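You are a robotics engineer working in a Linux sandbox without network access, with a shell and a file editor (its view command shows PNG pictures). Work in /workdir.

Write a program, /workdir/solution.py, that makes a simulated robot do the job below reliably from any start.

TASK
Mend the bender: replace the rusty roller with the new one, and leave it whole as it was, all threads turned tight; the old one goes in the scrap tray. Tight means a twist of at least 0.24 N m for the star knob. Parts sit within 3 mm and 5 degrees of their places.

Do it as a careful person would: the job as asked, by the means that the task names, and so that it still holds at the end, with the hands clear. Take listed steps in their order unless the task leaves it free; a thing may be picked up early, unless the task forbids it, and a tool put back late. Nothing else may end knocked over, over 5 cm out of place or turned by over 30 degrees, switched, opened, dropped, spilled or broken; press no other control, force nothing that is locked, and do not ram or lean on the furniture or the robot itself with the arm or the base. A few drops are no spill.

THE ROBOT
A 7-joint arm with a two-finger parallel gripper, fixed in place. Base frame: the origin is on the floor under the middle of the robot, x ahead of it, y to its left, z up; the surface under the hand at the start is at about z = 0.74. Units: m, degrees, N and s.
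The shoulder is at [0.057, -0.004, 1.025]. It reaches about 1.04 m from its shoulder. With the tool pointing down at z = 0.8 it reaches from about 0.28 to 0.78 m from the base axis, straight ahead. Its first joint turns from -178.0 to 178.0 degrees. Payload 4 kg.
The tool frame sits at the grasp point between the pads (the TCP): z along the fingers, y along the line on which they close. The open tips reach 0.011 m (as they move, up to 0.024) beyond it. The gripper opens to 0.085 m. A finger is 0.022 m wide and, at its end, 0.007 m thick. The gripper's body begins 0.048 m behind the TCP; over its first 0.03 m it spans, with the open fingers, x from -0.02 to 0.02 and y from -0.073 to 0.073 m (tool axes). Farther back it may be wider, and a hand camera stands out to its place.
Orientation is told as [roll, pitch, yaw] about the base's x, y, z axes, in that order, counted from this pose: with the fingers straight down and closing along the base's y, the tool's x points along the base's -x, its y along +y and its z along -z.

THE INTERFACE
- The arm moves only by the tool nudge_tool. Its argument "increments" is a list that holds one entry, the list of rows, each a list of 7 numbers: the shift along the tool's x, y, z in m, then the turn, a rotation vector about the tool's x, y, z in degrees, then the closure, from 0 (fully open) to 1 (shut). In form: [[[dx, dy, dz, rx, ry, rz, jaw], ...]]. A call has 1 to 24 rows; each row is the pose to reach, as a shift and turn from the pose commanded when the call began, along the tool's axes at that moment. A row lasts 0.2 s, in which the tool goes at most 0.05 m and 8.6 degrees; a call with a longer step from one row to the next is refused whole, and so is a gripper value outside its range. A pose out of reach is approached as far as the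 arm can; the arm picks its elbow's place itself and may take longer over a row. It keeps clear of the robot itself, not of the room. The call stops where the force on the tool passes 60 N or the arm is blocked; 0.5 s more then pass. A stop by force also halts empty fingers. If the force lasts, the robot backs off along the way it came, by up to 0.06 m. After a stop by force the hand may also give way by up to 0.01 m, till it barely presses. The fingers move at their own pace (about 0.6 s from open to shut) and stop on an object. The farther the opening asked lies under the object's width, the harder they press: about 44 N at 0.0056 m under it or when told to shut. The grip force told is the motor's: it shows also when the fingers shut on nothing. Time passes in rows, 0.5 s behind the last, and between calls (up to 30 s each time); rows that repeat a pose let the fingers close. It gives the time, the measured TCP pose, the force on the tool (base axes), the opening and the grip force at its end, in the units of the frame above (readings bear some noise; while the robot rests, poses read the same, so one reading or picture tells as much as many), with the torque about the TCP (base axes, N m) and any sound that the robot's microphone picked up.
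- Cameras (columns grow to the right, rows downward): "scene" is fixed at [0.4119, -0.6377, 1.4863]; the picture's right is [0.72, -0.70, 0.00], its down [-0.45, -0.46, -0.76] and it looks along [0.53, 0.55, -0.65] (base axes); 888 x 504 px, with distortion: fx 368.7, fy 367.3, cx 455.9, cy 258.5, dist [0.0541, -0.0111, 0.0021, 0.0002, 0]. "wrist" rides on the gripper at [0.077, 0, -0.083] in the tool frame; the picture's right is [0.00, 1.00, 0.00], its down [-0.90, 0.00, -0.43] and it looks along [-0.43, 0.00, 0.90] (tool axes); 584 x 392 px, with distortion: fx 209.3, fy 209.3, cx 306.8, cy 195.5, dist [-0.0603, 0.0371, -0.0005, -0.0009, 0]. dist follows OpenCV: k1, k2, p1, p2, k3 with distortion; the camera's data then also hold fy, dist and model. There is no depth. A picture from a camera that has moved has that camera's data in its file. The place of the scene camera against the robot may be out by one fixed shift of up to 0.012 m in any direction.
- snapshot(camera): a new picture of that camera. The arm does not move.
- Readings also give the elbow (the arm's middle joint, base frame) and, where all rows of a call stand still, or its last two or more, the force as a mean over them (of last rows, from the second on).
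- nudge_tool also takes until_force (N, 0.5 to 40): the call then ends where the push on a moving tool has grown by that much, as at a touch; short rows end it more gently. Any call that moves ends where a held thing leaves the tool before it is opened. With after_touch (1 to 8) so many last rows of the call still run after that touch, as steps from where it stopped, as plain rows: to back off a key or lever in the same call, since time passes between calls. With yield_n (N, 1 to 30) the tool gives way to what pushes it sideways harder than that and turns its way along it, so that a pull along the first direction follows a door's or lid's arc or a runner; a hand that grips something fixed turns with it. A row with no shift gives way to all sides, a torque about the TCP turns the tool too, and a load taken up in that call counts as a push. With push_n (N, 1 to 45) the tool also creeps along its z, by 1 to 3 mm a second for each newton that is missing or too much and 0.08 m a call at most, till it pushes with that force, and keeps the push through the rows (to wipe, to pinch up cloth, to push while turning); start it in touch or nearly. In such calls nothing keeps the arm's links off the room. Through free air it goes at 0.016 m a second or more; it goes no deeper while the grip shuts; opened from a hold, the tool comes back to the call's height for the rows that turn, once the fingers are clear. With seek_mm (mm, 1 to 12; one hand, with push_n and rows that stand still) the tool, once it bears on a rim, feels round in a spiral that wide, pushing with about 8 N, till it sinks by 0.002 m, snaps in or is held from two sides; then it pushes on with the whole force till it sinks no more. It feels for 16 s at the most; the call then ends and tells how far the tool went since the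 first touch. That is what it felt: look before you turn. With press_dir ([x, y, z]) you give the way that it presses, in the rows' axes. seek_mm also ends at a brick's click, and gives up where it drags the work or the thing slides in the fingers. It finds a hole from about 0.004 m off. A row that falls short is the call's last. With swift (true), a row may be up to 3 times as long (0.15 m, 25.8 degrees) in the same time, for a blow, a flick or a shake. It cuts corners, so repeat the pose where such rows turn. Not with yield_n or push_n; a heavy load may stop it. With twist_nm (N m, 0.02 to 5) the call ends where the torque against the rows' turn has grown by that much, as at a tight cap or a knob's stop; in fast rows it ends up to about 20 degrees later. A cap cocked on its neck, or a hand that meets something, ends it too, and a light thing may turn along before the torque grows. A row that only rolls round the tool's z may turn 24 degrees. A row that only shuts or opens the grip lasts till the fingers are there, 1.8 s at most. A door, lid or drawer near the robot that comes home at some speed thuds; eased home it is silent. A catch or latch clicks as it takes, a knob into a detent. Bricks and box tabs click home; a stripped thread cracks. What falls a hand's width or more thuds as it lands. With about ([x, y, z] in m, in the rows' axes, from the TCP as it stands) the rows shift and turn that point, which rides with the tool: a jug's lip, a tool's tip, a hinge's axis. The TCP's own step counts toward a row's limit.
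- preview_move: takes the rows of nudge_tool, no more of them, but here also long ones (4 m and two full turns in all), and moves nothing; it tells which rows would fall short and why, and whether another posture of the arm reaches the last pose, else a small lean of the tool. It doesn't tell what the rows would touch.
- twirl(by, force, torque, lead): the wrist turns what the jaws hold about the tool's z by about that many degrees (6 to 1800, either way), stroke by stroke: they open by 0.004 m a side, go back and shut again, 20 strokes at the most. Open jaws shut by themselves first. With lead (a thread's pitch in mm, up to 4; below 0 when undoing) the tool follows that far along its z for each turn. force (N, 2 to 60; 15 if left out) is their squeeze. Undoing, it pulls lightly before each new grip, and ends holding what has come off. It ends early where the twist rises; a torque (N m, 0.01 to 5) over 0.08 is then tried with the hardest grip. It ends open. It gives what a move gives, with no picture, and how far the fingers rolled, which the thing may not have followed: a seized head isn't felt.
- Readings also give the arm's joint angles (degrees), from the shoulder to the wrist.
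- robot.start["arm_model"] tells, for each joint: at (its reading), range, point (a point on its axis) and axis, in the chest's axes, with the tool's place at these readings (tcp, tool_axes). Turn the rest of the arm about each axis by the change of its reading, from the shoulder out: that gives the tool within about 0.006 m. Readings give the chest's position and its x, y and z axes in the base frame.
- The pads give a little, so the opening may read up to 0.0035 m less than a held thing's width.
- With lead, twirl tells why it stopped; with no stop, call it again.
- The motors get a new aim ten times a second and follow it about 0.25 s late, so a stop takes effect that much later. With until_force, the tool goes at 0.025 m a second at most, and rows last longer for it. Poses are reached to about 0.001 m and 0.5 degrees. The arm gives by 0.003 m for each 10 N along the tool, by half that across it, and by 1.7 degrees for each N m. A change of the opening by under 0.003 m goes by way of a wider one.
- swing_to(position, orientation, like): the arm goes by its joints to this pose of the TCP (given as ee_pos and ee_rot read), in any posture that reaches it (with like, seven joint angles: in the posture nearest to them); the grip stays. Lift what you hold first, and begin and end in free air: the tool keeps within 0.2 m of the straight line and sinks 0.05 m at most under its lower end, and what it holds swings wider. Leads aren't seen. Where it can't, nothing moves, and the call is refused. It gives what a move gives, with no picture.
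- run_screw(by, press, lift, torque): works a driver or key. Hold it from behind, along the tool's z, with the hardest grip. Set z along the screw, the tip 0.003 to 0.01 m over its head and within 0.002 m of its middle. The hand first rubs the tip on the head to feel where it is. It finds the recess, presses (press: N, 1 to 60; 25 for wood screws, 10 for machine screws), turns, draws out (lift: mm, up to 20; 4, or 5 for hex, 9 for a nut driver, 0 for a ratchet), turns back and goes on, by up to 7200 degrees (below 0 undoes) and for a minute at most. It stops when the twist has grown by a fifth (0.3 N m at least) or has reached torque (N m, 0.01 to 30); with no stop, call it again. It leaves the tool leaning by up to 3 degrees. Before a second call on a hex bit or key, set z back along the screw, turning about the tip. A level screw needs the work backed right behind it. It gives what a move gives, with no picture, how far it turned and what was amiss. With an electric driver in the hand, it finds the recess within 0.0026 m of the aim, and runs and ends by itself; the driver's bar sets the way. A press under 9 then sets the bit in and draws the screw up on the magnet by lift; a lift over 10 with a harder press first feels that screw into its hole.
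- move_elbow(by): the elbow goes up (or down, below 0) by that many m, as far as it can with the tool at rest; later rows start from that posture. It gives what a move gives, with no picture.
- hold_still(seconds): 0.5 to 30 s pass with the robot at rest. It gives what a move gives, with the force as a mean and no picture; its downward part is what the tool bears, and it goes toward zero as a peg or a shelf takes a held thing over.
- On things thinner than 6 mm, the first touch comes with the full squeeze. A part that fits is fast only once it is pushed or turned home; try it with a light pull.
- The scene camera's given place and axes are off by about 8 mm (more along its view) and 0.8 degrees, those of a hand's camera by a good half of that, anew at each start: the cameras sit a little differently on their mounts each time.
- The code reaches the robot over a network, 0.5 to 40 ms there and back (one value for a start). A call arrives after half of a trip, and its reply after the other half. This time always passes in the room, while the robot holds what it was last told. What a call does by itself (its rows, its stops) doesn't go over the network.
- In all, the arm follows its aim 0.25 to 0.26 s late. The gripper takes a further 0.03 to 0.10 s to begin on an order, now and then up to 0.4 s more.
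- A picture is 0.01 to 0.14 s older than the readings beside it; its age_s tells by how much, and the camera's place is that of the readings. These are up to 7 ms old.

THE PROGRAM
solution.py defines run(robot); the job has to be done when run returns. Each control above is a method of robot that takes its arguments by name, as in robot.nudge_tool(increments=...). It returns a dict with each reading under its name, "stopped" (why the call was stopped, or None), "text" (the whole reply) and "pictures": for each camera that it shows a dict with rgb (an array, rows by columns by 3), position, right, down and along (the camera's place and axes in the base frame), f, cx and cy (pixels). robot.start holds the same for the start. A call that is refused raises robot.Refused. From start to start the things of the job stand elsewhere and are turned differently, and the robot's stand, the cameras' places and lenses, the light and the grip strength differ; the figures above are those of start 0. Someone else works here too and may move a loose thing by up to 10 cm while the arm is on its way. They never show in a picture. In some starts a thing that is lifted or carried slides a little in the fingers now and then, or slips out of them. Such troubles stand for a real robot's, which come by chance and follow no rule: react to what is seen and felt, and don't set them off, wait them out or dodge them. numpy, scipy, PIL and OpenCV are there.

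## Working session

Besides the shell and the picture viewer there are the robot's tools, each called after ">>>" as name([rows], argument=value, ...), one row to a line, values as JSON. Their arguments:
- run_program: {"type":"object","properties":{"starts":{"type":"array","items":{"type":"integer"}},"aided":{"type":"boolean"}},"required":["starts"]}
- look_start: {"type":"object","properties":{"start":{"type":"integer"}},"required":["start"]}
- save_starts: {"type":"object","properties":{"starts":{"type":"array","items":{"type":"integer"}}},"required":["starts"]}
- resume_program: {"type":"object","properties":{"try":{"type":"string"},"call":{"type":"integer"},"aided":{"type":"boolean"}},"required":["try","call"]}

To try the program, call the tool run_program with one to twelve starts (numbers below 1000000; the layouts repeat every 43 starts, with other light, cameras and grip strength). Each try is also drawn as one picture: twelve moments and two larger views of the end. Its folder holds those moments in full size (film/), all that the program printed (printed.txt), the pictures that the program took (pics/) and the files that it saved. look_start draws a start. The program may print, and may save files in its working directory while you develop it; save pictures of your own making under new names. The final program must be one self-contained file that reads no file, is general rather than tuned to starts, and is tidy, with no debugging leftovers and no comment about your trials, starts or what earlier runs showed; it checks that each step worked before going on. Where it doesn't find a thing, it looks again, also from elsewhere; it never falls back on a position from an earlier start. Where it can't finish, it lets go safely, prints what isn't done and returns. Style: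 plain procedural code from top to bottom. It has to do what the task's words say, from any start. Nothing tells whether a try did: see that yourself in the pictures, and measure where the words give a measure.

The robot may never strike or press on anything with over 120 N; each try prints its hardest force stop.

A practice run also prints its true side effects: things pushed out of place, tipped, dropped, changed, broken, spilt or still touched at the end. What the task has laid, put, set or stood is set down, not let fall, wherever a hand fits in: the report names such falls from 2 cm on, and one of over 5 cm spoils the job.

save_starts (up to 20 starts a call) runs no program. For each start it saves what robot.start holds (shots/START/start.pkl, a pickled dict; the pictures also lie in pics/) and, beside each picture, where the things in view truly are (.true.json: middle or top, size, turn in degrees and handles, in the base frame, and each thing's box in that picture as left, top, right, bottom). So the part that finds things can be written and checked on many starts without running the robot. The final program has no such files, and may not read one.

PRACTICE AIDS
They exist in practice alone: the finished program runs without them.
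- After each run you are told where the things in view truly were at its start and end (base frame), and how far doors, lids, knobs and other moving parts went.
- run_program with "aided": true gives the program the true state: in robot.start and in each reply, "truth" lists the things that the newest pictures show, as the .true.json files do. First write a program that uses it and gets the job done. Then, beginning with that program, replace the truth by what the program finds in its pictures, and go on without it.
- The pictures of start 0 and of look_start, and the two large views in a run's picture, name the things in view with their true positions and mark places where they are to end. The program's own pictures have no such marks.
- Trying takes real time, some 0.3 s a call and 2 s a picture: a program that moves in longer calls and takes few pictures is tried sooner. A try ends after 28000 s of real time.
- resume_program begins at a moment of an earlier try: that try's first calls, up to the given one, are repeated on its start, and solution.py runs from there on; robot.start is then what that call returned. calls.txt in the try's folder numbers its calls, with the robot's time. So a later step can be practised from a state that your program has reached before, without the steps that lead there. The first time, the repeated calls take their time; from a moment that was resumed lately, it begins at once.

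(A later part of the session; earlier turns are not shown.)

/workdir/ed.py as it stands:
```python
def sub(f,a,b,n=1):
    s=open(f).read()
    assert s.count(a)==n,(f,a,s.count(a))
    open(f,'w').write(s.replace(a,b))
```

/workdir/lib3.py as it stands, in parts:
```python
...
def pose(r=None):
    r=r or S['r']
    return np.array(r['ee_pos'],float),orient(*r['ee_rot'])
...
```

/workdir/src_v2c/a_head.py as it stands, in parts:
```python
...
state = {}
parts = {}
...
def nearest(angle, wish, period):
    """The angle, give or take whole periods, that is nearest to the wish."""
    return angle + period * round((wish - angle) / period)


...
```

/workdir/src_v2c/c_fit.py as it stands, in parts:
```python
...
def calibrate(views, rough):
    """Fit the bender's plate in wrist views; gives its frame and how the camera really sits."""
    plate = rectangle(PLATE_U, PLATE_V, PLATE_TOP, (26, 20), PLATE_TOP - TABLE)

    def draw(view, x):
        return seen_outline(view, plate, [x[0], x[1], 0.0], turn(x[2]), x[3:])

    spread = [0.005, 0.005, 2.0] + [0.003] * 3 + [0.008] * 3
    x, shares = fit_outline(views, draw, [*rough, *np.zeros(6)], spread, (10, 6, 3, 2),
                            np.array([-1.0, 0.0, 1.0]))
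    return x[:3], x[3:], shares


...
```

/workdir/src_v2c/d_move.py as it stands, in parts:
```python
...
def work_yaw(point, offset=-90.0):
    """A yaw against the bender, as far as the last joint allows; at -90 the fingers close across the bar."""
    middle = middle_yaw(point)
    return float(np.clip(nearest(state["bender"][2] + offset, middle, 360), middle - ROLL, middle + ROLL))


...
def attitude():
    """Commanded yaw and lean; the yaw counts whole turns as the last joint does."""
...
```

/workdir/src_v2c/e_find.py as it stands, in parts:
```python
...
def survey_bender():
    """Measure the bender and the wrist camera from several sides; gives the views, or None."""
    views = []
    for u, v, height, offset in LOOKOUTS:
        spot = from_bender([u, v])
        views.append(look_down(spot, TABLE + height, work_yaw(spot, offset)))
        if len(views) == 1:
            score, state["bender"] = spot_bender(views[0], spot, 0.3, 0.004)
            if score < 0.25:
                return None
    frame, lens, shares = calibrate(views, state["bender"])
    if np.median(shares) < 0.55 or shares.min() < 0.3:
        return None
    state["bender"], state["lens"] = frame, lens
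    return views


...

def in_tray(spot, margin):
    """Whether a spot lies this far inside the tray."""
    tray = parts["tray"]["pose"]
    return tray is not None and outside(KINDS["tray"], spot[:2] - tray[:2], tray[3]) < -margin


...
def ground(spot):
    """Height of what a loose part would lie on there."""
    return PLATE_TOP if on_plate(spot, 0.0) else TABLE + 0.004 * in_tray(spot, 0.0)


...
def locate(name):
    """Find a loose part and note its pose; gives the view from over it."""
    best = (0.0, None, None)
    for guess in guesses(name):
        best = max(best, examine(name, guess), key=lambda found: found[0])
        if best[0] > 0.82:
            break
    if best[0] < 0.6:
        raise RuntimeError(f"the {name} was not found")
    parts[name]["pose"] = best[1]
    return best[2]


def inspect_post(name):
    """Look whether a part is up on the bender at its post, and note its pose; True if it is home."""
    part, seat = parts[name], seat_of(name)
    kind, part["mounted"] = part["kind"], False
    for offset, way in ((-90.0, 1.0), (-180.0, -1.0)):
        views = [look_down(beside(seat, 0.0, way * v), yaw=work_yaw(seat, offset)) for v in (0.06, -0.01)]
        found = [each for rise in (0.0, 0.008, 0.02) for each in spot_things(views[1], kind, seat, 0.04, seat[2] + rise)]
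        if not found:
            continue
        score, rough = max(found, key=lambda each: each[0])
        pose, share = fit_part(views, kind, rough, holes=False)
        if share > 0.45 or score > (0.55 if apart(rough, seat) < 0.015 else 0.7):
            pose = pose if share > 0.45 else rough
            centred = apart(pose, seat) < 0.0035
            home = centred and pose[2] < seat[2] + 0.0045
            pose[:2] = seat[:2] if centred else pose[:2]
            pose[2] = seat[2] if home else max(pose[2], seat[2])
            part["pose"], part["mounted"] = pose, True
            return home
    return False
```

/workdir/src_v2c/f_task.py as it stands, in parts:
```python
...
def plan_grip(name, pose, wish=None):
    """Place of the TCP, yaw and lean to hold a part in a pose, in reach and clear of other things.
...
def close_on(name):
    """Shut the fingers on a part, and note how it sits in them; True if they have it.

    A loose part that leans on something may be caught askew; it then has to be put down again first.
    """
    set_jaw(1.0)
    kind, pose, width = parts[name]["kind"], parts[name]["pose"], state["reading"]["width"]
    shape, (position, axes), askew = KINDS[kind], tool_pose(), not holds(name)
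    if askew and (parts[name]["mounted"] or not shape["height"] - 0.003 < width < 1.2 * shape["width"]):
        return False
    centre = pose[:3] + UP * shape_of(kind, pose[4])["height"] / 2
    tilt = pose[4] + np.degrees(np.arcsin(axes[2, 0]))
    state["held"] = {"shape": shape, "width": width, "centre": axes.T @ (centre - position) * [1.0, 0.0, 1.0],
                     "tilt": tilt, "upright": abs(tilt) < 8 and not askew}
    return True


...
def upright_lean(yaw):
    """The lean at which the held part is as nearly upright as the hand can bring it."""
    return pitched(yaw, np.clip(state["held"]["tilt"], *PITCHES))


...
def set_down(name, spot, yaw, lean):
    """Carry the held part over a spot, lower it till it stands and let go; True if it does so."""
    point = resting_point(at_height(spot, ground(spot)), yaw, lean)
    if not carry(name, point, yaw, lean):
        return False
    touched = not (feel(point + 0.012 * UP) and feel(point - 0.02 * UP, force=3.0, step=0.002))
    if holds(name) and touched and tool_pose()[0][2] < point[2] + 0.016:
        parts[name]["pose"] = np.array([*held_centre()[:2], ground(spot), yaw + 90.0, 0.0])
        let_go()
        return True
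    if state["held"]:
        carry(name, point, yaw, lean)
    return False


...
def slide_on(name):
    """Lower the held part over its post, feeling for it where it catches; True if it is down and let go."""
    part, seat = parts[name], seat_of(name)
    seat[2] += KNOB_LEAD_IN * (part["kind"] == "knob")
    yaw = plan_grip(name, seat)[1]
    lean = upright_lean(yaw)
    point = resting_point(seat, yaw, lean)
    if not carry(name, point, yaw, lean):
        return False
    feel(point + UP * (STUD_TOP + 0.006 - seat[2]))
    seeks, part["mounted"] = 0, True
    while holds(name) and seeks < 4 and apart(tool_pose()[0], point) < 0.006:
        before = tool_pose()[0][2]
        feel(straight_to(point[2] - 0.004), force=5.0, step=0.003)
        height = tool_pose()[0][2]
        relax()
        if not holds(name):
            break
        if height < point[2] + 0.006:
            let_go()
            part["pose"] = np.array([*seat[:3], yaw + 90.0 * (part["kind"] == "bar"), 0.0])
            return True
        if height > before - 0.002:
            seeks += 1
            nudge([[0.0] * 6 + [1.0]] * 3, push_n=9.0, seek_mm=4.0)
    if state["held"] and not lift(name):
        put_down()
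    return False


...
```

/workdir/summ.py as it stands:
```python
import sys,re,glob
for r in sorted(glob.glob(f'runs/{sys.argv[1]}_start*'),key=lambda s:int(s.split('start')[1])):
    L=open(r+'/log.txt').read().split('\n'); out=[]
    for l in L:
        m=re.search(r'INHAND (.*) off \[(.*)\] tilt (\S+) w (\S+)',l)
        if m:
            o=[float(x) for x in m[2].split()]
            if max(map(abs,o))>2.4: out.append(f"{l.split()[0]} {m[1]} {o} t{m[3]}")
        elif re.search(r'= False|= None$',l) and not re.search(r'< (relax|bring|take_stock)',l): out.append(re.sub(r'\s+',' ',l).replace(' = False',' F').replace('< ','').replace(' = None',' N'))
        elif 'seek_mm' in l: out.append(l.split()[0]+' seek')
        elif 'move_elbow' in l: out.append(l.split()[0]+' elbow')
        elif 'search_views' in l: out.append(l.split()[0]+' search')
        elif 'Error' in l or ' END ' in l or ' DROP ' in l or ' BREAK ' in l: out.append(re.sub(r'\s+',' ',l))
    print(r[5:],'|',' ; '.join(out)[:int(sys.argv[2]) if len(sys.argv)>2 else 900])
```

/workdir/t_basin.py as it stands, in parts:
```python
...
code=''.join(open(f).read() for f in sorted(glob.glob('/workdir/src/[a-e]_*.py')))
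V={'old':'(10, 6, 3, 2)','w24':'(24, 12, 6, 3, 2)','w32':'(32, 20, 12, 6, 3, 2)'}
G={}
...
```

```bash
cd /workdir && python3 - <<'E'
from ed import sub
sub('src/c_fit.py','(10, 6, 3, 2)','(32, 20, 12, 6, 3, 2)')
sub('src/e_find.py','shares.min() < 0.3:','shares.min() < 0.35:')
sub('src/e_find.py','''def in_tray(''','''def note_pose(name, pose):
    """Keep the pose in which a part is seen; the bar is taken to point the way it did before."""
    if name == "bar":
        pose[3] = nearest(pose[3], parts[name]["pose"][3], 180)
    parts[name]["pose"] = pose


def in_tray(''')
sub('src/e_find.py','''    parts[name]["pose"] = best[1]
''','''    note_pose(name, best[1])
''')
sub('src/e_find.py','''            part["pose"], part["mounted"] = pose, True
''','''            note_pose(name, pose)
            part["mounted"] = True
''')
sub('src/f_task.py','''"tilt": tilt, "upright": abs(tilt) < 8 and not askew}''','''"turn": pose[3] - attitude()[0], "tilt": tilt, "upright": abs(tilt) < 8 and not askew}''')
sub('src/f_task.py','''ground(spot), yaw + 90.0, 0.0])''','''ground(spot), yaw + state["held"]["turn"], 0.0])''')
sub('src/f_task.py','''    yaw = plan_grip(name, seat)[1]
    lean = upright_lean(yaw)
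''','''    yaw, held_turn = plan_grip(name, seat)[1], state["held"]["turn"]
    if name == "bar":
        yaw = work_yaw(seat, nearest(90.0, -held_turn, 180))
    lean = upright_lean(yaw)
''')
sub('src/f_task.py','''yaw + 90.0 * (part["kind"] == "bar"), 0.0])''','''yaw + held_turn, 0.0])''')
E
./mk.sh
```

```text
1333 solution.py
```

>>> run_program(starts=[161,171,172,173,174,175,176,177,178,179,180,181], aided=true)

```text
start 161: the program ran to its end; ended at 869 s after 480 calls; force stops 0; side effects: none; picture: runs/028_start161/film.png
truly, at the start (base frame, m): roller middle [0.638, 0.083, 0.776], turned -90.0 degrees; brass collar middle [0.638, 0.083, 0.799], turned -90.0 degrees; roller middle [0.469, 0.231, 0.756], turned 134.0 degrees; brass collar middle [0.638, -0.033, 0.799], turned -90.0 degrees; bridge bar middle [0.638, 0.025, 0.811], turned -90.0 degrees; star knob middle [0.638, 0.083, 0.827], turned -90.0 degrees; star knob middle [0.638, -0.033, 0.827], turned -90.0 degrees; rusty roller middle [0.638, -0.033, 0.776], turned -90.0 degrees; scrap tray top [0.648, -0.305, 0.744], turned -90.0 degrees; scrap tray middle [0.648, -0.305, 0.757], turned -90.0 degrees
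truly, at the end (base frame, m): roller middle [0.638, 0.083, 0.776], turned -90.0 degrees; brass collar middle [0.638, 0.083, 0.799], turned -90.0 degrees; roller middle [0.638, -0.033, 0.776], turned 134.0 degrees; brass collar middle [0.638, -0.033, 0.799], turned -90.0 degrees; bridge bar middle [0.638, 0.025, 0.811], turned -90.0 degrees; star knob middle [0.638, 0.083, 0.827], turned -156.0 degrees; star knob middle [0.638, -0.033, 0.827], turned -117.0 degrees; rusty roller middle [0.647, -0.305, 0.76], turned -93.0 degrees; scrap tray top [0.648, -0.305, 0.744], turned -90.0 degrees; bender crank middle [0.719, 0.054, 0.823], turned to 0.0 degrees (shut 0.0, open 360.0); scrap tray middle [0.648, -0.305, 0.757], turned -90.0 degrees
truly, parts that move: bender crank turns from 0 (shut) to 360 (open) degrees: 0 at the start, 0 to 0 on the way, 0 at the end
The bender is mended, and the rusty roller is in the scrap tray.

start 171: the program ran to its end; ended at 938 s after 494 calls; force stops 0; side effects: none; picture: runs/028_start171/film.png
truly, at the start (base frame, m): roller middle [0.688, 0.083, 0.776], turned -90.0 degrees; brass collar middle [0.688, 0.083, 0.799], turned -90.0 degrees; roller middle [0.696, 0.278, 0.756], turned 169.0 degrees; brass collar middle [0.688, -0.033, 0.799], turned -90.0 degrees; bridge bar middle [0.688, 0.025, 0.811], turned -90.0 degrees; star knob middle [0.688, 0.083, 0.827], turned -90.0 degrees; star knob middle [0.688, -0.033, 0.827], turned -90.0 degrees; rusty roller middle [0.688, -0.033, 0.776], turned -90.0 degrees; scrap tray top [0.698, -0.305, 0.744], turned -90.0 degrees
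truly, at the end (base frame, m): roller middle [0.688, 0.083, 0.776], turned -90.0 degrees; brass collar middle [0.688, 0.083, 0.799], turned -90.0 degrees; roller middle [0.689, -0.033, 0.776], turned -171.0 degrees; brass collar middle [0.688, -0.033, 0.799], turned -90.0 degrees; bridge bar middle [0.688, 0.025, 0.811], turned -90.0 degrees; star knob middle [0.688, 0.083, 0.827], turned 97.0 degrees; star knob middle [0.688, -0.033, 0.827], turned -153.0 degrees; rusty roller middle [0.698, -0.304, 0.76], turned -88.0 degrees; scrap tray top [0.698, -0.305, 0.744], turned -90.0 degrees; bender crank middle [0.769, 0.054, 0.823], turned to 0.0 degrees (shut 0.0, open 360.0); scrap tray middle [0.698, -0.305, 0.757], turned -90.0 degrees
truly, parts that move: bender crank turns from 0 (shut) to 360 (open) degrees: 0 at the start, 0 to 0 on the way, 0 at the end
The bender is mended, and the rusty roller is in the scrap tray.

start 172: the program ran to its end; ended at 891 s after 478 calls; force stops 0; side effects: none; picture: runs/028_start172/film.png
truly, at the start (base frame, m): roller middle [0.688, 0.083, 0.776], turned -90.0 degrees; brass collar middle [0.688, 0.083, 0.799], turned -90.0 degrees; roller middle [0.58, 0.256, 0.756], turned -32.0 degrees; brass collar middle [0.688, -0.033, 0.799], turned -90.0 degrees; bridge bar middle [0.688, 0.025, 0.811], turned -90.0 degrees; star knob middle [0.688, 0.083, 0.827], turned -90.0 degrees; star knob middle [0.688, -0.033, 0.827], turned -90.0 degrees; rusty roller middle [0.688, -0.033, 0.776], turned -90.0 degrees; scrap tray top [0.698, -0.305, 0.744], turned -90.0 degrees; bender crank middle [0.769, 0.054, 0.823], turned to 0.0 degrees (shut 0.0, open 360.0)
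truly, at the end (base frame, m): roller middle [0.688, 0.083, 0.776], turned -90.0 degrees; brass collar middle [0.688, 0.083, 0.799], turned -90.0 degrees; roller middle [0.688, -0.034, 0.776], turned -32.0 degrees; brass collar middle [0.688, -0.033, 0.799], turned -91.0 degrees; bridge bar middle [0.689, 0.025, 0.811], turned -90.0 degrees; star knob middle [0.688, 0.083, 0.827], turned -123.0 degrees; star knob middle [0.688, -0.033, 0.827], turned -117.0 degrees; rusty roller middle [0.701, -0.303, 0.76], turned -83.0 degrees; scrap tray top [0.698, -0.305, 0.744], turned -90.0 degrees; bender crank middle [0.769, 0.054, 0.823], turned to 0.0 degrees (shut 0.0, open 360.0); scrap tray middle [0.698, -0.305, 0.757], turned -90.0 degrees
truly, parts that move: bender crank turns from 0 (shut) to 360 (open) degrees: 0 at the start, 0 to 0 on the way, 0 at the end
The bender is mended, and the rusty roller is in the scrap tray.

start 173: the program ran to its end; ended at 924 s after 524 calls; force stops 0; side effects: none; picture: runs/028_start173/film.png
truly, at the start (base frame, m): roller middle [0.638, 0.083, 0.776], turned -90.0 degrees; brass collar middle [0.638, 0.083, 0.799], turned -90.0 degrees; roller middle [0.44, 0.086, 0.756], turned 116.0 degrees; bridge bar middle [0.638, 0.025, 0.811], turned -90.0 degrees; star knob middle [0.638, 0.083, 0.827], turned -90.0 degrees; star knob middle [0.638, -0.033, 0.827], turned -90.0 degrees; rusty roller middle [0.638, -0.033, 0.776], turned -90.0 degrees; scrap tray top [0.648, -0.305, 0.744], turned -90.0 degrees; bender crank middle [0.719, 0.054, 0.823], turned to 0.0 degrees (shut 0.0, open 360.0)
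truly, at the end (base frame, m): roller middle [0.638, 0.083, 0.776], turned -90.0 degrees; brass collar middle [0.638, 0.083, 0.799], turned -90.0 degrees; roller middle [0.638, -0.033, 0.776], turned 85.0 degrees; brass collar middle [0.638, -0.033, 0.799], turned -90.0 degrees; bridge bar middle [0.638, 0.024, 0.811], turned -90.0 degrees; star knob middle [0.638, 0.083, 0.827], turned -116.0 degrees; star knob middle [0.638, -0.033, 0.827], turned -122.0 degrees; rusty roller middle [0.65, -0.305, 0.76], turned -90.0 degrees; scrap tray top [0.648, -0.305, 0.744], turned -90.0 degrees; bender crank middle [0.719, 0.054, 0.823], turned to 0.0 degrees (shut 0.0, open 360.0); scrap tray middle [0.648, -0.305, 0.757], turned -90.0 degrees
truly, parts that move: bender crank turns from 0 (shut) to 360 (open) degrees: 0 at the start, 0 to 0 on the way, 0 at the end
The bender is mended, and the rusty roller is in the scrap tray.

start 174: the program ran to its end; ended at 891 s after 506 calls; force stops 0; side effects: none; picture: runs/028_start174/film.png
truly, at the start (base frame, m): roller middle [0.638, 0.083, 0.776], turned -90.0 degrees; brass collar middle [0.638, 0.083, 0.799], turned -90.0 degrees; roller middle [0.57, 0.226, 0.756], turned -134.0 degrees; brass collar middle [0.638, -0.033, 0.799], turned -90.0 degrees; bridge bar middle [0.638, 0.025, 0.811], turned -90.0 degrees; star knob middle [0.638, 0.083, 0.827], turned -90.0 degrees; star knob middle [0.638, -0.033, 0.827], turned -90.0 degrees; rusty roller middle [0.638, -0.033, 0.776], turned -90.0 degrees; scrap tray top [0.648, -0.305, 0.744], turned -90.0 degrees; bender crank middle [0.719, 0.054, 0.823], turned to 0.0 degrees (shut 0.0, open 360.0)
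truly, at the end (base frame, m): roller middle [0.638, 0.083, 0.776], turned -90.0 degrees; brass collar middle [0.638, 0.083, 0.799], turned -90.0 degrees; roller middle [0.638, -0.033, 0.776], turned -134.0 degrees; brass collar middle [0.638, -0.033, 0.799], turned -95.0 degrees; bridge bar middle [0.638, 0.025, 0.811], turned -90.0 degrees; star knob middle [0.638, 0.083, 0.827], turned -80.0 degrees; star knob middle [0.638, -0.033, 0.827], turned -157.0 degrees; rusty roller middle [0.648, -0.306, 0.76], turned -90.0 degrees; scrap tray top [0.648, -0.305, 0.744], turned -90.0 degrees; bender crank middle [0.719, 0.054, 0.823], turned to 0.0 degrees (shut 0.0, open 360.0); scrap tray middle [0.648, -0.305, 0.757], turned -90.0 degrees
truly, parts that move: bender crank turns from 0 (shut) to 360 (open) degrees: 0 at the start, 0 to 0 on the way, 0 at the end
The bender is mended, and the rusty roller is in the scrap tray.

start 175: the program ran to its end; ended at 909 s after 501 calls; force stops 0; side effects: none; picture: runs/028_start175/film.png
truly, at the start (base frame, m): roller middle [0.638, 0.133, 0.776], turned -90.0 degrees; brass collar middle [0.638, 0.133, 0.799], turned -90.0 degrees; roller middle [0.628, 0.269, 0.756], turned 177.0 degrees; brass collar middle [0.638, 0.017, 0.799], turned -90.0 degrees; bridge bar middle [0.638, 0.075, 0.811], turned -90.0 degrees; star knob middle [0.638, 0.133, 0.827], turned -90.0 degrees; star knob middle [0.638, 0.017, 0.827], turned -90.0 degrees; rusty roller middle [0.638, 0.017, 0.776], turned -90.0 degrees; scrap tray top [0.648, -0.255, 0.744], turned -90.0 degrees
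truly, at the end (base frame, m): roller middle [0.638, 0.133, 0.776], turned -90.0 degrees; brass collar middle [0.638, 0.133, 0.799], turned -90.0 degrees; roller middle [0.638, 0.017, 0.776], turned 177.0 degrees; brass collar middle [0.638, 0.017, 0.799], turned -97.0 degrees; bridge bar middle [0.639, 0.074, 0.811], turned -90.0 degrees; star knob middle [0.638, 0.133, 0.827], turned -157.0 degrees; star knob middle [0.638, 0.017, 0.827], turned -120.0 degrees; rusty roller middle [0.646, -0.256, 0.76], turned -90.0 degrees; scrap tray top [0.648, -0.255, 0.744], turned -90.0 degrees; bender crank middle [0.719, 0.104, 0.823], turned to 0.0 degrees (shut 0.0, open 360.0); scrap tray middle [0.648, -0.255, 0.757], turned -90.0 degrees
truly, parts that move: bender crank turns from 0 (shut) to 360 (open) degrees: 0 at the start, 0 to 0 on the way, 0 at the end
The bender is mended, and the rusty roller is in the scrap tray.

start 176: the program ran to its end; ended at 873 s after 480 calls; force stops 0; side effects: none; picture: runs/028_start176/film.png
truly, at the start (base frame, m): roller middle [0.638, 0.133, 0.776], turned -90.0 degrees; brass collar middle [0.638, 0.133, 0.799], turned -90.0 degrees; roller middle [0.541, 0.397, 0.756], turned -98.0 degrees; brass collar middle [0.638, 0.017, 0.799], turned -90.0 degrees; bridge bar middle [0.638, 0.075, 0.811], turned -90.0 degrees; star knob middle [0.638, 0.133, 0.827], turned -90.0 degrees; star knob middle [0.638, 0.017, 0.827], turned -90.0 degrees; rusty roller middle [0.638, 0.017, 0.776], turned -90.0 degrees; scrap tray top [0.648, -0.255, 0.744], turned -90.0 degrees; scrap tray middle [0.648, -0.255, 0.757], turned -90.0 degrees
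truly, at the end (base frame, m): roller middle [0.638, 0.133, 0.776], turned -90.0 degrees; brass collar middle [0.638, 0.133, 0.799], turned -90.0 degrees; roller middle [0.638, 0.017, 0.776], turned -98.0 degrees; brass collar middle [0.638, 0.017, 0.799], turned -91.0 degrees; bridge bar middle [0.638, 0.075, 0.811], turned -90.0 degrees; star knob middle [0.638, 0.133, 0.827], turned -155.0 degrees; star knob middle [0.638, 0.017, 0.827], turned -154.0 degrees; rusty roller middle [0.646, -0.252, 0.76], turned -90.0 degrees; scrap tray top [0.648, -0.255, 0.744], turned -90.0 degrees; bender crank middle [0.719, 0.104, 0.823], turned to 0.0 degrees (shut 0.0, open 360.0); scrap tray middle [0.648, -0.255, 0.757], turned -90.0 degrees
truly, parts that move: bender crank turns from 0 (shut) to 360 (open) degrees: 0 at the start, 0 to 0 on the way, 0 at the end
The bender is mended, and the rusty roller is in the scrap tray.

start 177: the program ran to its end; ended at 902 s after 499 calls; force stops 0; side effects: none; picture: runs/028_start177/film.png
truly, at the start (base frame, m): roller middle [0.638, 0.183, 0.776], turned -90.0 degrees; brass collar middle [0.638, 0.183, 0.799], turned -90.0 degrees; roller middle [0.501, 0.351, 0.756], turned 23.0 degrees; brass collar middle [0.638, 0.067, 0.799], turned -90.0 degrees; bridge bar middle [0.638, 0.125, 0.811], turned -90.0 degrees; star knob middle [0.638, 0.183, 0.827], turned -90.0 degrees; star knob middle [0.638, 0.067, 0.827], turned -90.0 degrees; rusty roller middle [0.638, 0.067, 0.776], turned -90.0 degrees; scrap tray top [0.648, -0.205, 0.744], turned -90.0 degrees
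truly, at the end (base frame, m): roller middle [0.638, 0.183, 0.776], turned -90.0 degrees; brass collar middle [0.638, 0.183, 0.799], turned -90.0 degrees; roller middle [0.638, 0.067, 0.776], turned 23.0 degrees; brass collar middle [0.638, 0.067, 0.799], turned -91.0 degrees; bridge bar middle [0.638, 0.125, 0.811], turned -90.0 degrees; star knob middle [0.638, 0.183, 0.827], turned -120.0 degrees; star knob middle [0.638, 0.067, 0.827], turned 97.0 degrees; rusty roller middle [0.65, -0.204, 0.76], turned -90.0 degrees; scrap tray top [0.648, -0.205, 0.744], turned -90.0 degrees; bender crank middle [0.719, 0.154, 0.823], turned to 0.0 degrees (shut 0.0, open 360.0); scrap tray middle [0.648, -0.205, 0.757], turned -90.0 degrees
truly, parts that move: bender crank turns from 0 (shut) to 360 (open) degrees: 0 at the start, 0 to 0 on the way, 0 at the end
The bender is mended, and the rusty roller is in the scrap tray.

start 178: the program ran to its end; ended at 922 s after 516 calls; force stops 0; side effects: none; picture: runs/028_start178/film.png
truly, at the start (base frame, m): roller middle [0.638, 0.083, 0.776], turned -90.0 degrees; brass collar middle [0.638, 0.083, 0.799], turned -90.0 degrees; roller middle [0.528, 0.133, 0.756], turned -44.0 degrees; brass collar middle [0.638, -0.033, 0.799], turned -90.0 degrees; bridge bar middle [0.638, 0.025, 0.811], turned -90.0 degrees; star knob middle [0.638, 0.083, 0.827], turned -90.0 degrees; star knob middle [0.638, -0.033, 0.827], turned -90.0 degrees; rusty roller middle [0.638, -0.033, 0.776], turned -90.0 degrees; scrap tray top [0.648, -0.305, 0.744], turned -90.0 degrees; bender crank middle [0.719, 0.054, 0.823], turned to 0.0 degrees (shut 0.0, open 360.0)
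truly, at the end (base frame, m): roller middle [0.638, 0.083, 0.776], turned -90.0 degrees; brass collar middle [0.638, 0.083, 0.799], turned -90.0 degrees; roller middle [0.638, -0.033, 0.776], turned -44.0 degrees; brass collar middle [0.638, -0.033, 0.799], turned -97.0 degrees; bridge bar middle [0.639, 0.025, 0.811], turned -90.0 degrees; star knob middle [0.638, 0.083, 0.827], turned -171.0 degrees; star knob middle [0.638, -0.033, 0.827], turned 19.0 degrees; rusty roller middle [0.649, -0.304, 0.76], turned -90.0 degrees; scrap tray top [0.648, -0.305, 0.744], turned -90.0 degrees; bender crank middle [0.719, 0.054, 0.823], turned to 0.0 degrees (shut 0.0, open 360.0); scrap tray middle [0.648, -0.305, 0.757], turned -90.0 degrees
truly, parts that move: bender crank turns from 0 (shut) to 360 (open) degrees: 0 at the start, 0 to 0 on the way, 0 at the end
The bender is mended, and the rusty roller is in the scrap tray.

start 179: the program ran to its end; ended at 1020 s after 572 calls; force stops 0; side effects: none; picture: runs/028_start179/film.png
truly, at the start (base frame, m): roller middle [0.688, 0.133, 0.776], turned -90.0 degrees; brass collar middle [0.688, 0.133, 0.799], turned -90.0 degrees; roller middle [0.668, 0.453, 0.756], turned -125.0 degrees; brass collar middle [0.688, 0.017, 0.799], turned -90.0 degrees; bridge bar middle [0.688, 0.075, 0.811], turned -90.0 degrees; star knob middle [0.688, 0.133, 0.827], turned -90.0 degrees; star knob middle [0.688, 0.017, 0.827], turned -90.0 degrees; rusty roller middle [0.688, 0.017, 0.776], turned -90.0 degrees; scrap tray top [0.698, -0.255, 0.744], turned -90.0 degrees
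truly, at the end (base frame, m): roller middle [0.688, 0.133, 0.776], turned -90.0 degrees; brass collar middle [0.688, 0.133, 0.799], turned -90.0 degrees; roller middle [0.688, 0.017, 0.776], turned -98.0 degrees; brass collar middle [0.688, 0.017, 0.799], turned -94.0 degrees; bridge bar middle [0.689, 0.076, 0.811], turned -90.0 degrees; star knob middle [0.688, 0.133, 0.827], turned -157.0 degrees; star knob middle [0.688, 0.017, 0.827], turned -109.0 degrees; rusty roller middle [0.7, -0.256, 0.76], turned -90.0 degrees; scrap tray top [0.698, -0.255, 0.744], turned -90.0 degrees; bender crank middle [0.769, 0.104, 0.823], turned to 0.0 degrees (shut 0.0, open 360.0); scrap tray middle [0.698, -0.255, 0.757], turned -90.0 degrees
truly, parts that move: bender crank turns from 0 (shut) to 360 (open) degrees: 0 at the start, 0 to 0 on the way, 0 at the end
The bender is mended, and the rusty roller is in the scrap tray.

start 180: the program ran to its end; ended at 890 s after 475 calls; force stops 0; side effects: none; picture: runs/028_start180/film.png
truly, at the start (base frame, m): roller middle [0.688, 0.133, 0.776], turned -90.0 degrees; brass collar middle [0.688, 0.133, 0.799], turned -90.0 degrees; roller middle [0.659, 0.327, 0.756], turned 82.0 degrees; brass collar middle [0.688, 0.017, 0.799], turned -90.0 degrees; bridge bar middle [0.688, 0.075, 0.811], turned -90.0 degrees; star knob middle [0.688, 0.133, 0.827], turned -90.0 degrees; star knob middle [0.688, 0.017, 0.827], turned -90.0 degrees; rusty roller middle [0.688, 0.017, 0.776], turned -90.0 degrees; scrap tray top [0.698, -0.255, 0.744], turned -90.0 degrees; bender crank middle [0.769, 0.104, 0.823], turned to 0.0 degrees (shut 0.0, open 360.0)
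truly, at the end (base frame, m): roller middle [0.688, 0.133, 0.776], turned -90.0 degrees; brass collar middle [0.688, 0.133, 0.799], turned -90.0 degrees; roller middle [0.688, 0.017, 0.776], turned 82.0 degrees; brass collar middle [0.688, 0.017, 0.799], turned -90.0 degrees; bridge bar middle [0.689, 0.075, 0.811], turned -90.0 degrees; star knob middle [0.688, 0.133, 0.827], turned -154.0 degrees; star knob middle [0.688, 0.017, 0.827], turned -154.0 degrees; rusty roller middle [0.698, -0.255, 0.76], turned -90.0 degrees; scrap tray top [0.698, -0.255, 0.744], turned -90.0 degrees; bender crank middle [0.769, 0.104, 0.823], turned to 0.0 degrees (shut 0.0, open 360.0); scrap tray middle [0.698, -0.255, 0.757], turned -90.0 degrees
truly, parts that move: bender crank turns from 0 (shut) to 360 (open) degrees: 0 at the start, 0 to 0 on the way, 0 at the end
The bender is mended, and the rusty roller is in the scrap tray.

start 181: the program ran to its end; ended at 876 s after 485 calls; force stops 0; side effects: none; picture: runs/028_start181/film.png
truly, at the start (base frame, m): roller middle [0.638, 0.183, 0.776], turned -90.0 degrees; brass collar middle [0.638, 0.183, 0.799], turned -90.0 degrees; roller middle [0.59, 0.313, 0.756], turned 92.0 degrees; brass collar middle [0.638, 0.067, 0.799], turned -90.0 degrees; bridge bar middle [0.638, 0.125, 0.811], turned -90.0 degrees; star knob middle [0.638, 0.183, 0.827], turned -90.0 degrees; star knob middle [0.638, 0.067, 0.827], turned -90.0 degrees; rusty roller middle [0.638, 0.067, 0.776], turned -90.0 degrees; scrap tray top [0.648, -0.205, 0.744], turned -90.0 degrees; bender crank middle [0.719, 0.154, 0.823], turned to 0.0 degrees (shut 0.0, open 360.0)
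truly, at the end (base frame, m): roller middle [0.638, 0.183, 0.776], turned -90.0 degrees; brass collar middle [0.638, 0.183, 0.799], turned -90.0 degrees; roller middle [0.638, 0.067, 0.776], turned 92.0 degrees; brass collar middle [0.638, 0.067, 0.799], turned -91.0 degrees; bridge bar middle [0.638, 0.126, 0.811], turned -90.0 degrees; star knob middle [0.638, 0.183, 0.827], turned -118.0 degrees; star knob middle [0.638, 0.067, 0.827], turned -160.0 degrees; rusty roller middle [0.648, -0.206, 0.76], turned -90.0 degrees; scrap tray top [0.648, -0.205, 0.744], turned -90.0 degrees; bender crank middle [0.719, 0.154, 0.823], turned to 0.0 degrees (shut 0.0, open 360.0); scrap tray middle [0.648, -0.205, 0.757], turned -90.0 degrees
truly, parts that move: bender crank turns from 0 (shut) to 360 (open) degrees: 0 at the start, 0 to 0 on the way, 0 at the end
The bender is mended, and the rusty roller is in the scrap tray.
```

```bash
cd /workdir && ls && python3 summ.py 028 420 | cut -c1-520 && wc -l src/* && cat mk.sh
```

```text
cals14.pkl
colst.py
crop.py
dv.py
ed.py
exp
grid.py
kin.py
lib.py
lib2.py
lib3.py
mk.sh
mkres.py
mont.py
pics
runs
shots
show.sh
solution.py
src
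src_v1
src_v2a
src_v2b
src_v2c
start0
summ.py
t_basin.py
t_black.py
t_cal.py
t_cal2.py
t_cam.py
t_cand.py
t_edge.py
t_find.py
t_fp.py
t_held.py
t_home.py
t_ins.py
t_lay.py
t_pose.py
t_rad.py
t_shape.py
t_spot.py
t_srch.py
t_tip.py
t_tip2.py
tab.py
v
vis0.py
zoomat.py
028_start161 | 408 rusty roller [0.4, 0.3, 4.0] t0 ; 869 END elbow 1.1247 fmax 12.8
028_start171 | 786 seek ; 938 END elbow 1.1509 fmax 13.4
028_start172 | 420 rusty roller [0.4, 0.6, 5.6] t0 ; 891 END elbow 1.1573 fmax 12.3
028_start173 | 452 close_on new roller F ; 452 pick_loose new roller F ; 452 take_hold new roller F ; 780 seek ; 924 END elbow 1.1213 fmax 13.8
028_start174 | 718 close_on second knob F ; 718 pick_loose second knob F ; 718 take_hold second knob F ; 726 search ; 891 END elbow 1.113 fmax 12.3
028_start175 | 525 seek ; 909 END elbow 1.1262 fmax 15.3
028_start176 | 873 END elbow 1.1309 fmax 13.2
028_start177 | 522 seek ; 902 END elbow 1.1346 fmax 13.9
028_start178 | 489 seek ; 922 END elbow 1.1163 fmax 11.4
028_start179 | 367 move F ; 367 travel F ; 368 set_down bar F ; 368 park bar F ; 509 roller [-0.4, 0.1, 4.4] t16 ; 863 seek ; 1020 END elbow 1.14 fmax 14.4
028_start180 | 890 END elbow 1.1497 fmax 13.1
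028_start181 | 876 END elbow 1.1528 fmax 14.0
  127 src/a_head.py
  133 src/b_vis.py
  119 src/c_fit.py
  226 src/d_move.py
  223 src/e_find.py
  422 src/f_task.py
   83 src/z_dev.py
 1333 total
#!/bin/sh
cd /workdir
if [ "$1" = final ]; then cat src/[a-y]_*.py > solution.py; else cat src/[a-z]_*.py > solution.py; fi
python3 -c "import solution" && wc -l solution.py
```

```bash
cd /workdir && cat src/a_head* src/b_vis*
```

```text
"""Mend the ring bender: swap its rusty roller for the new one and screw it together again."""
import cv2
import numpy as np
from scipy.optimize import least_squares
from scipy.spatial.transform import Rotation

# Lengths are in m and angles in degrees. The bender's own frame lies under the middle of the
# bridge bar, with u towards the crank and v along the bar.
TABLE = 0.74
PLATE_U, PLATE_V, PLATE_TOP = (-0.0488, 0.1234), 0.114, TABLE + 0.012
POST_V, STUD_TOP = 0.058, TABLE + 0.093
CRANK_HUB, CRANK_HANDLE = np.array([0.062, 0.0]), np.array([0.124, 0.097])
CARRY, OVER_CRANK, HIGH = TABLE + 0.15, TABLE + 0.25, TABLE + 0.38   # heights of the TCP
# Where the bender is measured from: u, v, height over the bench, yaw against the bender.
LOOKOUTS = [(-0.04, 0.0, 0.33, -270), (0.04, 0.05, 0.25, -270), (0.05, 0.14, 0.29, -180), (0.05, -0.12, 0.29, -180),
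            (0.04, 0.04, 0.25, -90), (-0.09, 0.04, 0.25, -90), (-0.01, 0.0, 0.17, -90)]

# half: half sizes of a box, or a radius; seat: height of the underside in the bender;
# grip: height of the bite over the underside; width: the opening when held;
# symmetry: the turn after which it looks the same.
KINDS = {
    "knob": {"half": 0.0167, "lobes": 0.002, "boss": 0.01, "hole": 0.0043, "height": 0.024,
             "seat": TABLE + 0.075, "grip": 0.016, "width": 0.035, "colour": "black", "symmetry": 72},
    "bar": {"half": (0.015, 0.0825), "hole": 0.0049, "height": 0.008,
            "seat": TABLE + 0.067, "grip": 0.0135, "width": 0.030, "colour": "yellow", "symmetry": 180},
    "collar": {"half": 0.01455, "hole": 0.0071, "height": 0.014,
               "seat": TABLE + 0.052, "grip": 0.015, "width": 0.030, "colour": "brass", "symmetry": 1},
    "roller": {"half": 0.0257, "hole": 0.0082, "height": 0.032,
               "seat": TABLE + 0.020, "grip": 0.017, "width": 0.052, "colour": "steel", "symmetry": 1},
    "rusty": {"half": 0.0257, "hole": 0.0074, "height": 0.032,
              "seat": TABLE + 0.020, "grip": 0.016, "width": 0.052, "colour": "rust", "symmetry": 1},
    "tray": {"half": (0.06, 0.075), "height": 0.035, "colour": "tin", "symmetry": 180},
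}
BAR_GRIP = 0.033        # the bar is held this far from its middle, clear of the crank's hub
KNOB_BOSS = 0.011       # length of the boss under a knob's star
KNOB_SLANT = 56         # the tilt of a knob that rests on its boss and two lobes
KNOB_LEAD_IN = 0.0075   # an unscrewed knob rests this far over its seat
THREAD, STROKE = 0.00125, 216
TIGHT, TIGHT_ENOUGH = 0.45, 0.33   # N m: the twist aimed at, and the least that is accepted

FULL_OPENING = 0.0853
SLACK = 0.013           # the fingers open this much wider than a part
BITE = 0.012            # parts are held this far beyond the TCP
PITCHES = (-25, 55)     # how far the hand may tip its camera down and up near the bench
ROLL = 155              # how far the last joint is taken from the middle of its range
GIVE = np.array([0.00015, 0.00015, 0.0003])   # the arm's give, in m for each N
# The hand as boxes in the tool frame: x from, x to, half width along y, height over the TCP.
HAND = [(-0.02, 0.02, 0.073, 0.048), (-0.045, 0.045, 0.045, 0.078), (0.04, 0.1, 0.03, 0.06)]
CAMERA_PLACE = np.array([0.077, 0.0, -0.083])
CAMERA_AXES = np.array([[0.0, -0.9026, -0.4305], [1.0, 0.0, 0.0], [0.0, -0.4305, 0.9026]])
TOOL_DOWN = np.diag([-1.0, 1.0, -1.0])
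UP, LEVEL = np.array([0.0, 0.0, 1.0]), np.zeros(3)

# A part's pose is x, y, the height of its lowest point, its turn, and its tilt:
# 0 when upright, 90 on its side (its top then faces the way it is turned), 180 upside down.
state = {}
parts = {}


# ---------------------------------------------------------------- frames and shapes

def rotation(vector):
    """Matrix of a rotation vector."""
    return Rotation.from_rotvec(np.array(vector, float), degrees=True).as_matrix()


def turn(angle):
    """Matrix of a turn about the vertical."""
    return rotation([0.0, 0.0, angle])


def nearest(angle, wish, period):
    """The angle, give or take whole periods, that is nearest to the wish."""
    return angle + period * round((wish - angle) / period)


def at_height(spot, height):
    """The point at a height over a spot."""
    return np.array([spot[0], spot[1], height])


def apart(first, second):
    """Distance between two places, seen from above."""
    return np.hypot(first[0] - second[0], first[1] - second[1])


def from_bender(points):
    """Points (u, v) of the bender's frame as (x, y)."""
    x, y, angle = state["bender"]
    return np.asarray(points, float) @ turn(angle)[:2, :2].T + [x, y]


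def to_bender(points):
    """Points (x, y) as (u, v) of the bender's frame."""
    x, y, angle = state["bender"]
    return (np.asarray(points, float) - [x, y]) @ turn(angle)[:2, :2]


def beside(spot, u, v):
    """The spot that lies this far from another, along the bender's axes."""
    return from_bender(to_bender(spot[:2]) + [u, v])


def level_grid(centre, half, step):
    """A square grid of (x, y); rows run along y and columns along x."""
    ticks = np.arange(-round(half / step), round(half / step) + 1) * step
    return np.stack(np.meshgrid(centre[0] + ticks, centre[1] + ticks), -1)


def shape_of(kind, tilt):
    """Sizes of a thing as seen from above; a round part that has tipped over shows as a box."""
    shape = KINDS[kind]
    if tilt % 180 == 0:
        return shape
    width = shape["width"]
    return {**shape, "half": (shape["height"] / 2, width / 2), "height": width, "widest": width / 2,
            "grip": 0.45 * width, "symmetry": 360 if "boss" in shape else 180}


def outside(shape, offsets, angle):
    """How far points lie outside a turned shape; offsets are from its middle."""
    u, v = np.moveaxis(offsets @ turn(angle)[:2, :2], -1, 0)
    if not np.ndim(shape["half"]):
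        return np.hypot(u, v) - shape["half"] - shape.get("lobes", 0.0) * np.cos(5 * np.arctan2(v, u))
    half_u, half_v = shape["half"]
    half_v = np.where(u < KNOB_BOSS - half_u, shape.get("boss", half_v), half_v)
    return np.maximum(np.abs(u) - half_u, np.abs(v) - half_v)

# ---------------------------------------------------------------- pictures

def prepare(picture, tool=None):
    """A picture with its colours scaled so that the bench top is white.

    For a wrist picture, tool is the place and the axes of the tool that carried the camera.
    """
    rgb = picture["rgb"].astype(np.float32) + 1.0
    pixels = cv2.blur(rgb, (5, 5))[::3, ::3].reshape(-1, 3)
    pixels = pixels[(pixels[:, 0] > 90) & (pixels[:, 0] < 252)]
    wood = np.array([200.0, 170.0, 138.0])
    for band in (0.09, 0.05, 0.03):
        alike = np.abs(pixels[:, 1:] / pixels[:, :1] - wood[1:] / wood[0]).max(1) < band
        if alike.sum() > 200:
            wood = np.median(pixels[alike], 0)
    shown = np.ones(rgb.shape[:2], np.float32)
    if tool is not None:
        shown[int(picture["cy"] + 0.14 * picture["fy"]):] = 0.0  # the fingers begin here
    return {"image": rgb / wood.astype(np.float32), "shown": shown, "picture": picture, "tool": tool}


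def camera(view, lens=None):
    """Place and axes of the view's camera; lens corrects how the wrist camera sits."""
    picture = view["picture"]
    if view["tool"] is None:
        return picture["position"], np.array([picture[k] for k in ("right", "down", "along")]).T
    lens = state["lens"] if lens is None else lens
    position, axes = view["tool"]
    return (position + axes @ (CAMERA_PLACE + CAMERA_AXES @ lens[:3]),
            axes @ CAMERA_AXES @ Rotation.from_rotvec(lens[3:]).as_matrix())


def project(view, points, lens=None):
    """Pixels of points of the base frame; far outside the picture for points out of view."""
    position, axes = camera(view, lens)
    local = (points - position) @ axes
    x, y = np.moveaxis(local[..., :2] / np.maximum(local[..., 2:], 1e-3), -1, 0)
    picture = view["picture"]
    k1, k2, p1, p2, k3 = picture["dist"]
    r2 = x * x + y * y
    scale = 1 + r2 * (k1 + r2 * (k2 + r2 * k3))
    pixels = np.stack([x * scale + 2 * p1 * x * y + p2 * (r2 + 2 * x * x),
                       y * scale + 2 * p2 * x * y + p1 * (r2 + 2 * y * y)], -1)
    pixels = pixels * [picture["f"], picture["fy"]] + [picture["cx"], picture["cy"]]
    pixels[r2 > 3.2] = -1000.0
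    return pixels


def sample(image, pixels):
    """The image at a two-dimensional array of pixels; zero outside."""
    pixels = pixels.astype(np.float32)
    return cv2.remap(image, pixels[..., 0], pixels[..., 1], cv2.INTER_LINEAR)


def ramp(value, low, high):
    """0 at low, 1 at high."""
    return np.clip((value - low) / (high - low), 0.0, 1.0)


def likeness(view, grid, height, colour):
    """How well each point of a level grid matches a colour, and whether the view shows it."""
    pixels = project(view, np.dstack([grid, np.full(grid.shape[:2], height)]))
    red, green, blue = np.moveaxis(sample(view["image"], pixels), -1, 0)
    cool = (blue - red) / (blue + red + 0.03)
    leafy = (green - red) / (green + red + 0.03)
    light = (red + green + blue) / 3
    grey = ramp(cool, 0.07, 0.12) * ramp(cool, 0.33, 0.28)
    dark = ramp(cool, -0.12, -0.06) * ramp(cool, 0.33, 0.28) * ramp(light, 0.42, 0.3)
    yellow = ramp(cool, -0.12, -0.22) * ramp(leafy, -0.16, -0.10) * ramp(light, 0.12, 0.2)
    glare = ramp(sample(view["picture"]["rgb"], pixels)[..., 1], 238.0, 250.0)
    match = {"teal": ramp(cool, 0.24, 0.30) * ramp(leafy, 0.15, 0.20),
             "yellow": yellow,
             "brass": np.maximum(yellow, glare),
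             "rust": ramp(cool, -0.08, -0.16) * ramp(leafy, -0.09, -0.14),
             "steel": grey * ramp(light, 0.3, 0.4),
             "tin": grey,
             "black": np.maximum(grey * ramp(light, 0.8, 0.65), dark),
             "any": np.maximum(ramp(np.abs(cool), 0.1, 0.14), ramp(light, 0.2, 0.15))}[colour]
    shown = sample(view["shown"], pixels) > 0.99
    return (match * shown).astype(np.float32), shown.astype(np.float32)


def match_shape(match, shown, shape, angle, step, rim, shift=(0.0, 0.0)):
    """For each place of a turned shape: the mean match inside it less that in a rim around it."""
    offsets = level_grid((0, 0), np.linalg.norm(shape["half"]) + np.hypot(*shift) + 1.5 * rim, step)
    distance = outside(shape, offsets - turn(angle)[:2, :2] @ shift, angle)
    inner = ramp(distance, step / 2, -step / 2)
    if not np.ndim(shape["half"]):
        inner = inner * (np.linalg.norm(offsets, axis=2) > 0.008)
    means = []
    for weights in (inner, ramp(distance, -step / 2, step / 2) * (distance < rim)):
        weights = (weights / weights.sum()).astype(np.float32)
        seen = cv2.filter2D(shown, -1, weights, borderType=cv2.BORDER_CONSTANT)
        total = cv2.filter2D(match, -1, weights, borderType=cv2.BORDER_CONSTANT)
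        means.append(total / np.maximum(seen, 0.7))
    return means[0] - means[1]


def spot_bender(view, centre, half, step):
    """Score and rough frame of the best match for a teal plate under a yellow bar."""
    grid = level_grid(centre, half, step)
    teal = likeness(view, grid, PLATE_TOP, "teal")
    yellow = likeness(view, grid, KINDS["knob"]["seat"], "yellow")
    yellow = (cv2.dilate(yellow[0], np.ones((3, 3))), yellow[1])
    plate = {"half": (np.ptp(PLATE_U) / 2, PLATE_V)}
    best = (0.0, None)
    for angle in range(-180, 180, 5):
        on_plate = match_shape(*teal, plate, angle, step, 0.03, (np.mean(PLATE_U), 0.0))
        on_bar = match_shape(*yellow, {"half": (0.02, 0.05)}, angle, step, 0.03)
        score = np.maximum(on_plate, 0) * np.sqrt(np.maximum(on_bar, 0))
        at = np.unravel_index(score.argmax(), score.shape)
        if score[at] > best[0]:
            best = (float(score[at]), np.array([*grid[at], angle]))
    return best


def spot_things(view, kind, centre, half, base=TABLE, tilt=0):
    """Likely places of things of a kind that rest at height base: (score, pose), best first."""
    shape = shape_of(kind, tilt)
    step = 0.004 if kind == "tray" else 0.002
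    grid = level_grid(centre, half + np.linalg.norm(shape["half"]) + 0.02, step)
    match, shown = likeness(view, grid, base + shape.get("widest", shape["height"]), shape["colour"])
    angles = range(0, shape["symmetry"], 12 if kind == "knob" else 4)
    scores = np.array([match_shape(match, shown, shape, a, step, 0.012) for a in angles])
    score = scores.max(0) * (np.linalg.norm(grid - centre[:2], axis=2) < half)
    found = []
    while len(found) < 8 and score.max() > 0.4:
        at = np.unravel_index(score.argmax(), score.shape)
        angle = angles[scores[:, at[0], at[1]].argmax()]
        found.append((float(score[at]), np.array([*grid[at], base, angle, tilt])))
        score[outside(shape, grid - grid[at], angle) < 0.015] = 0.0
    return found
```

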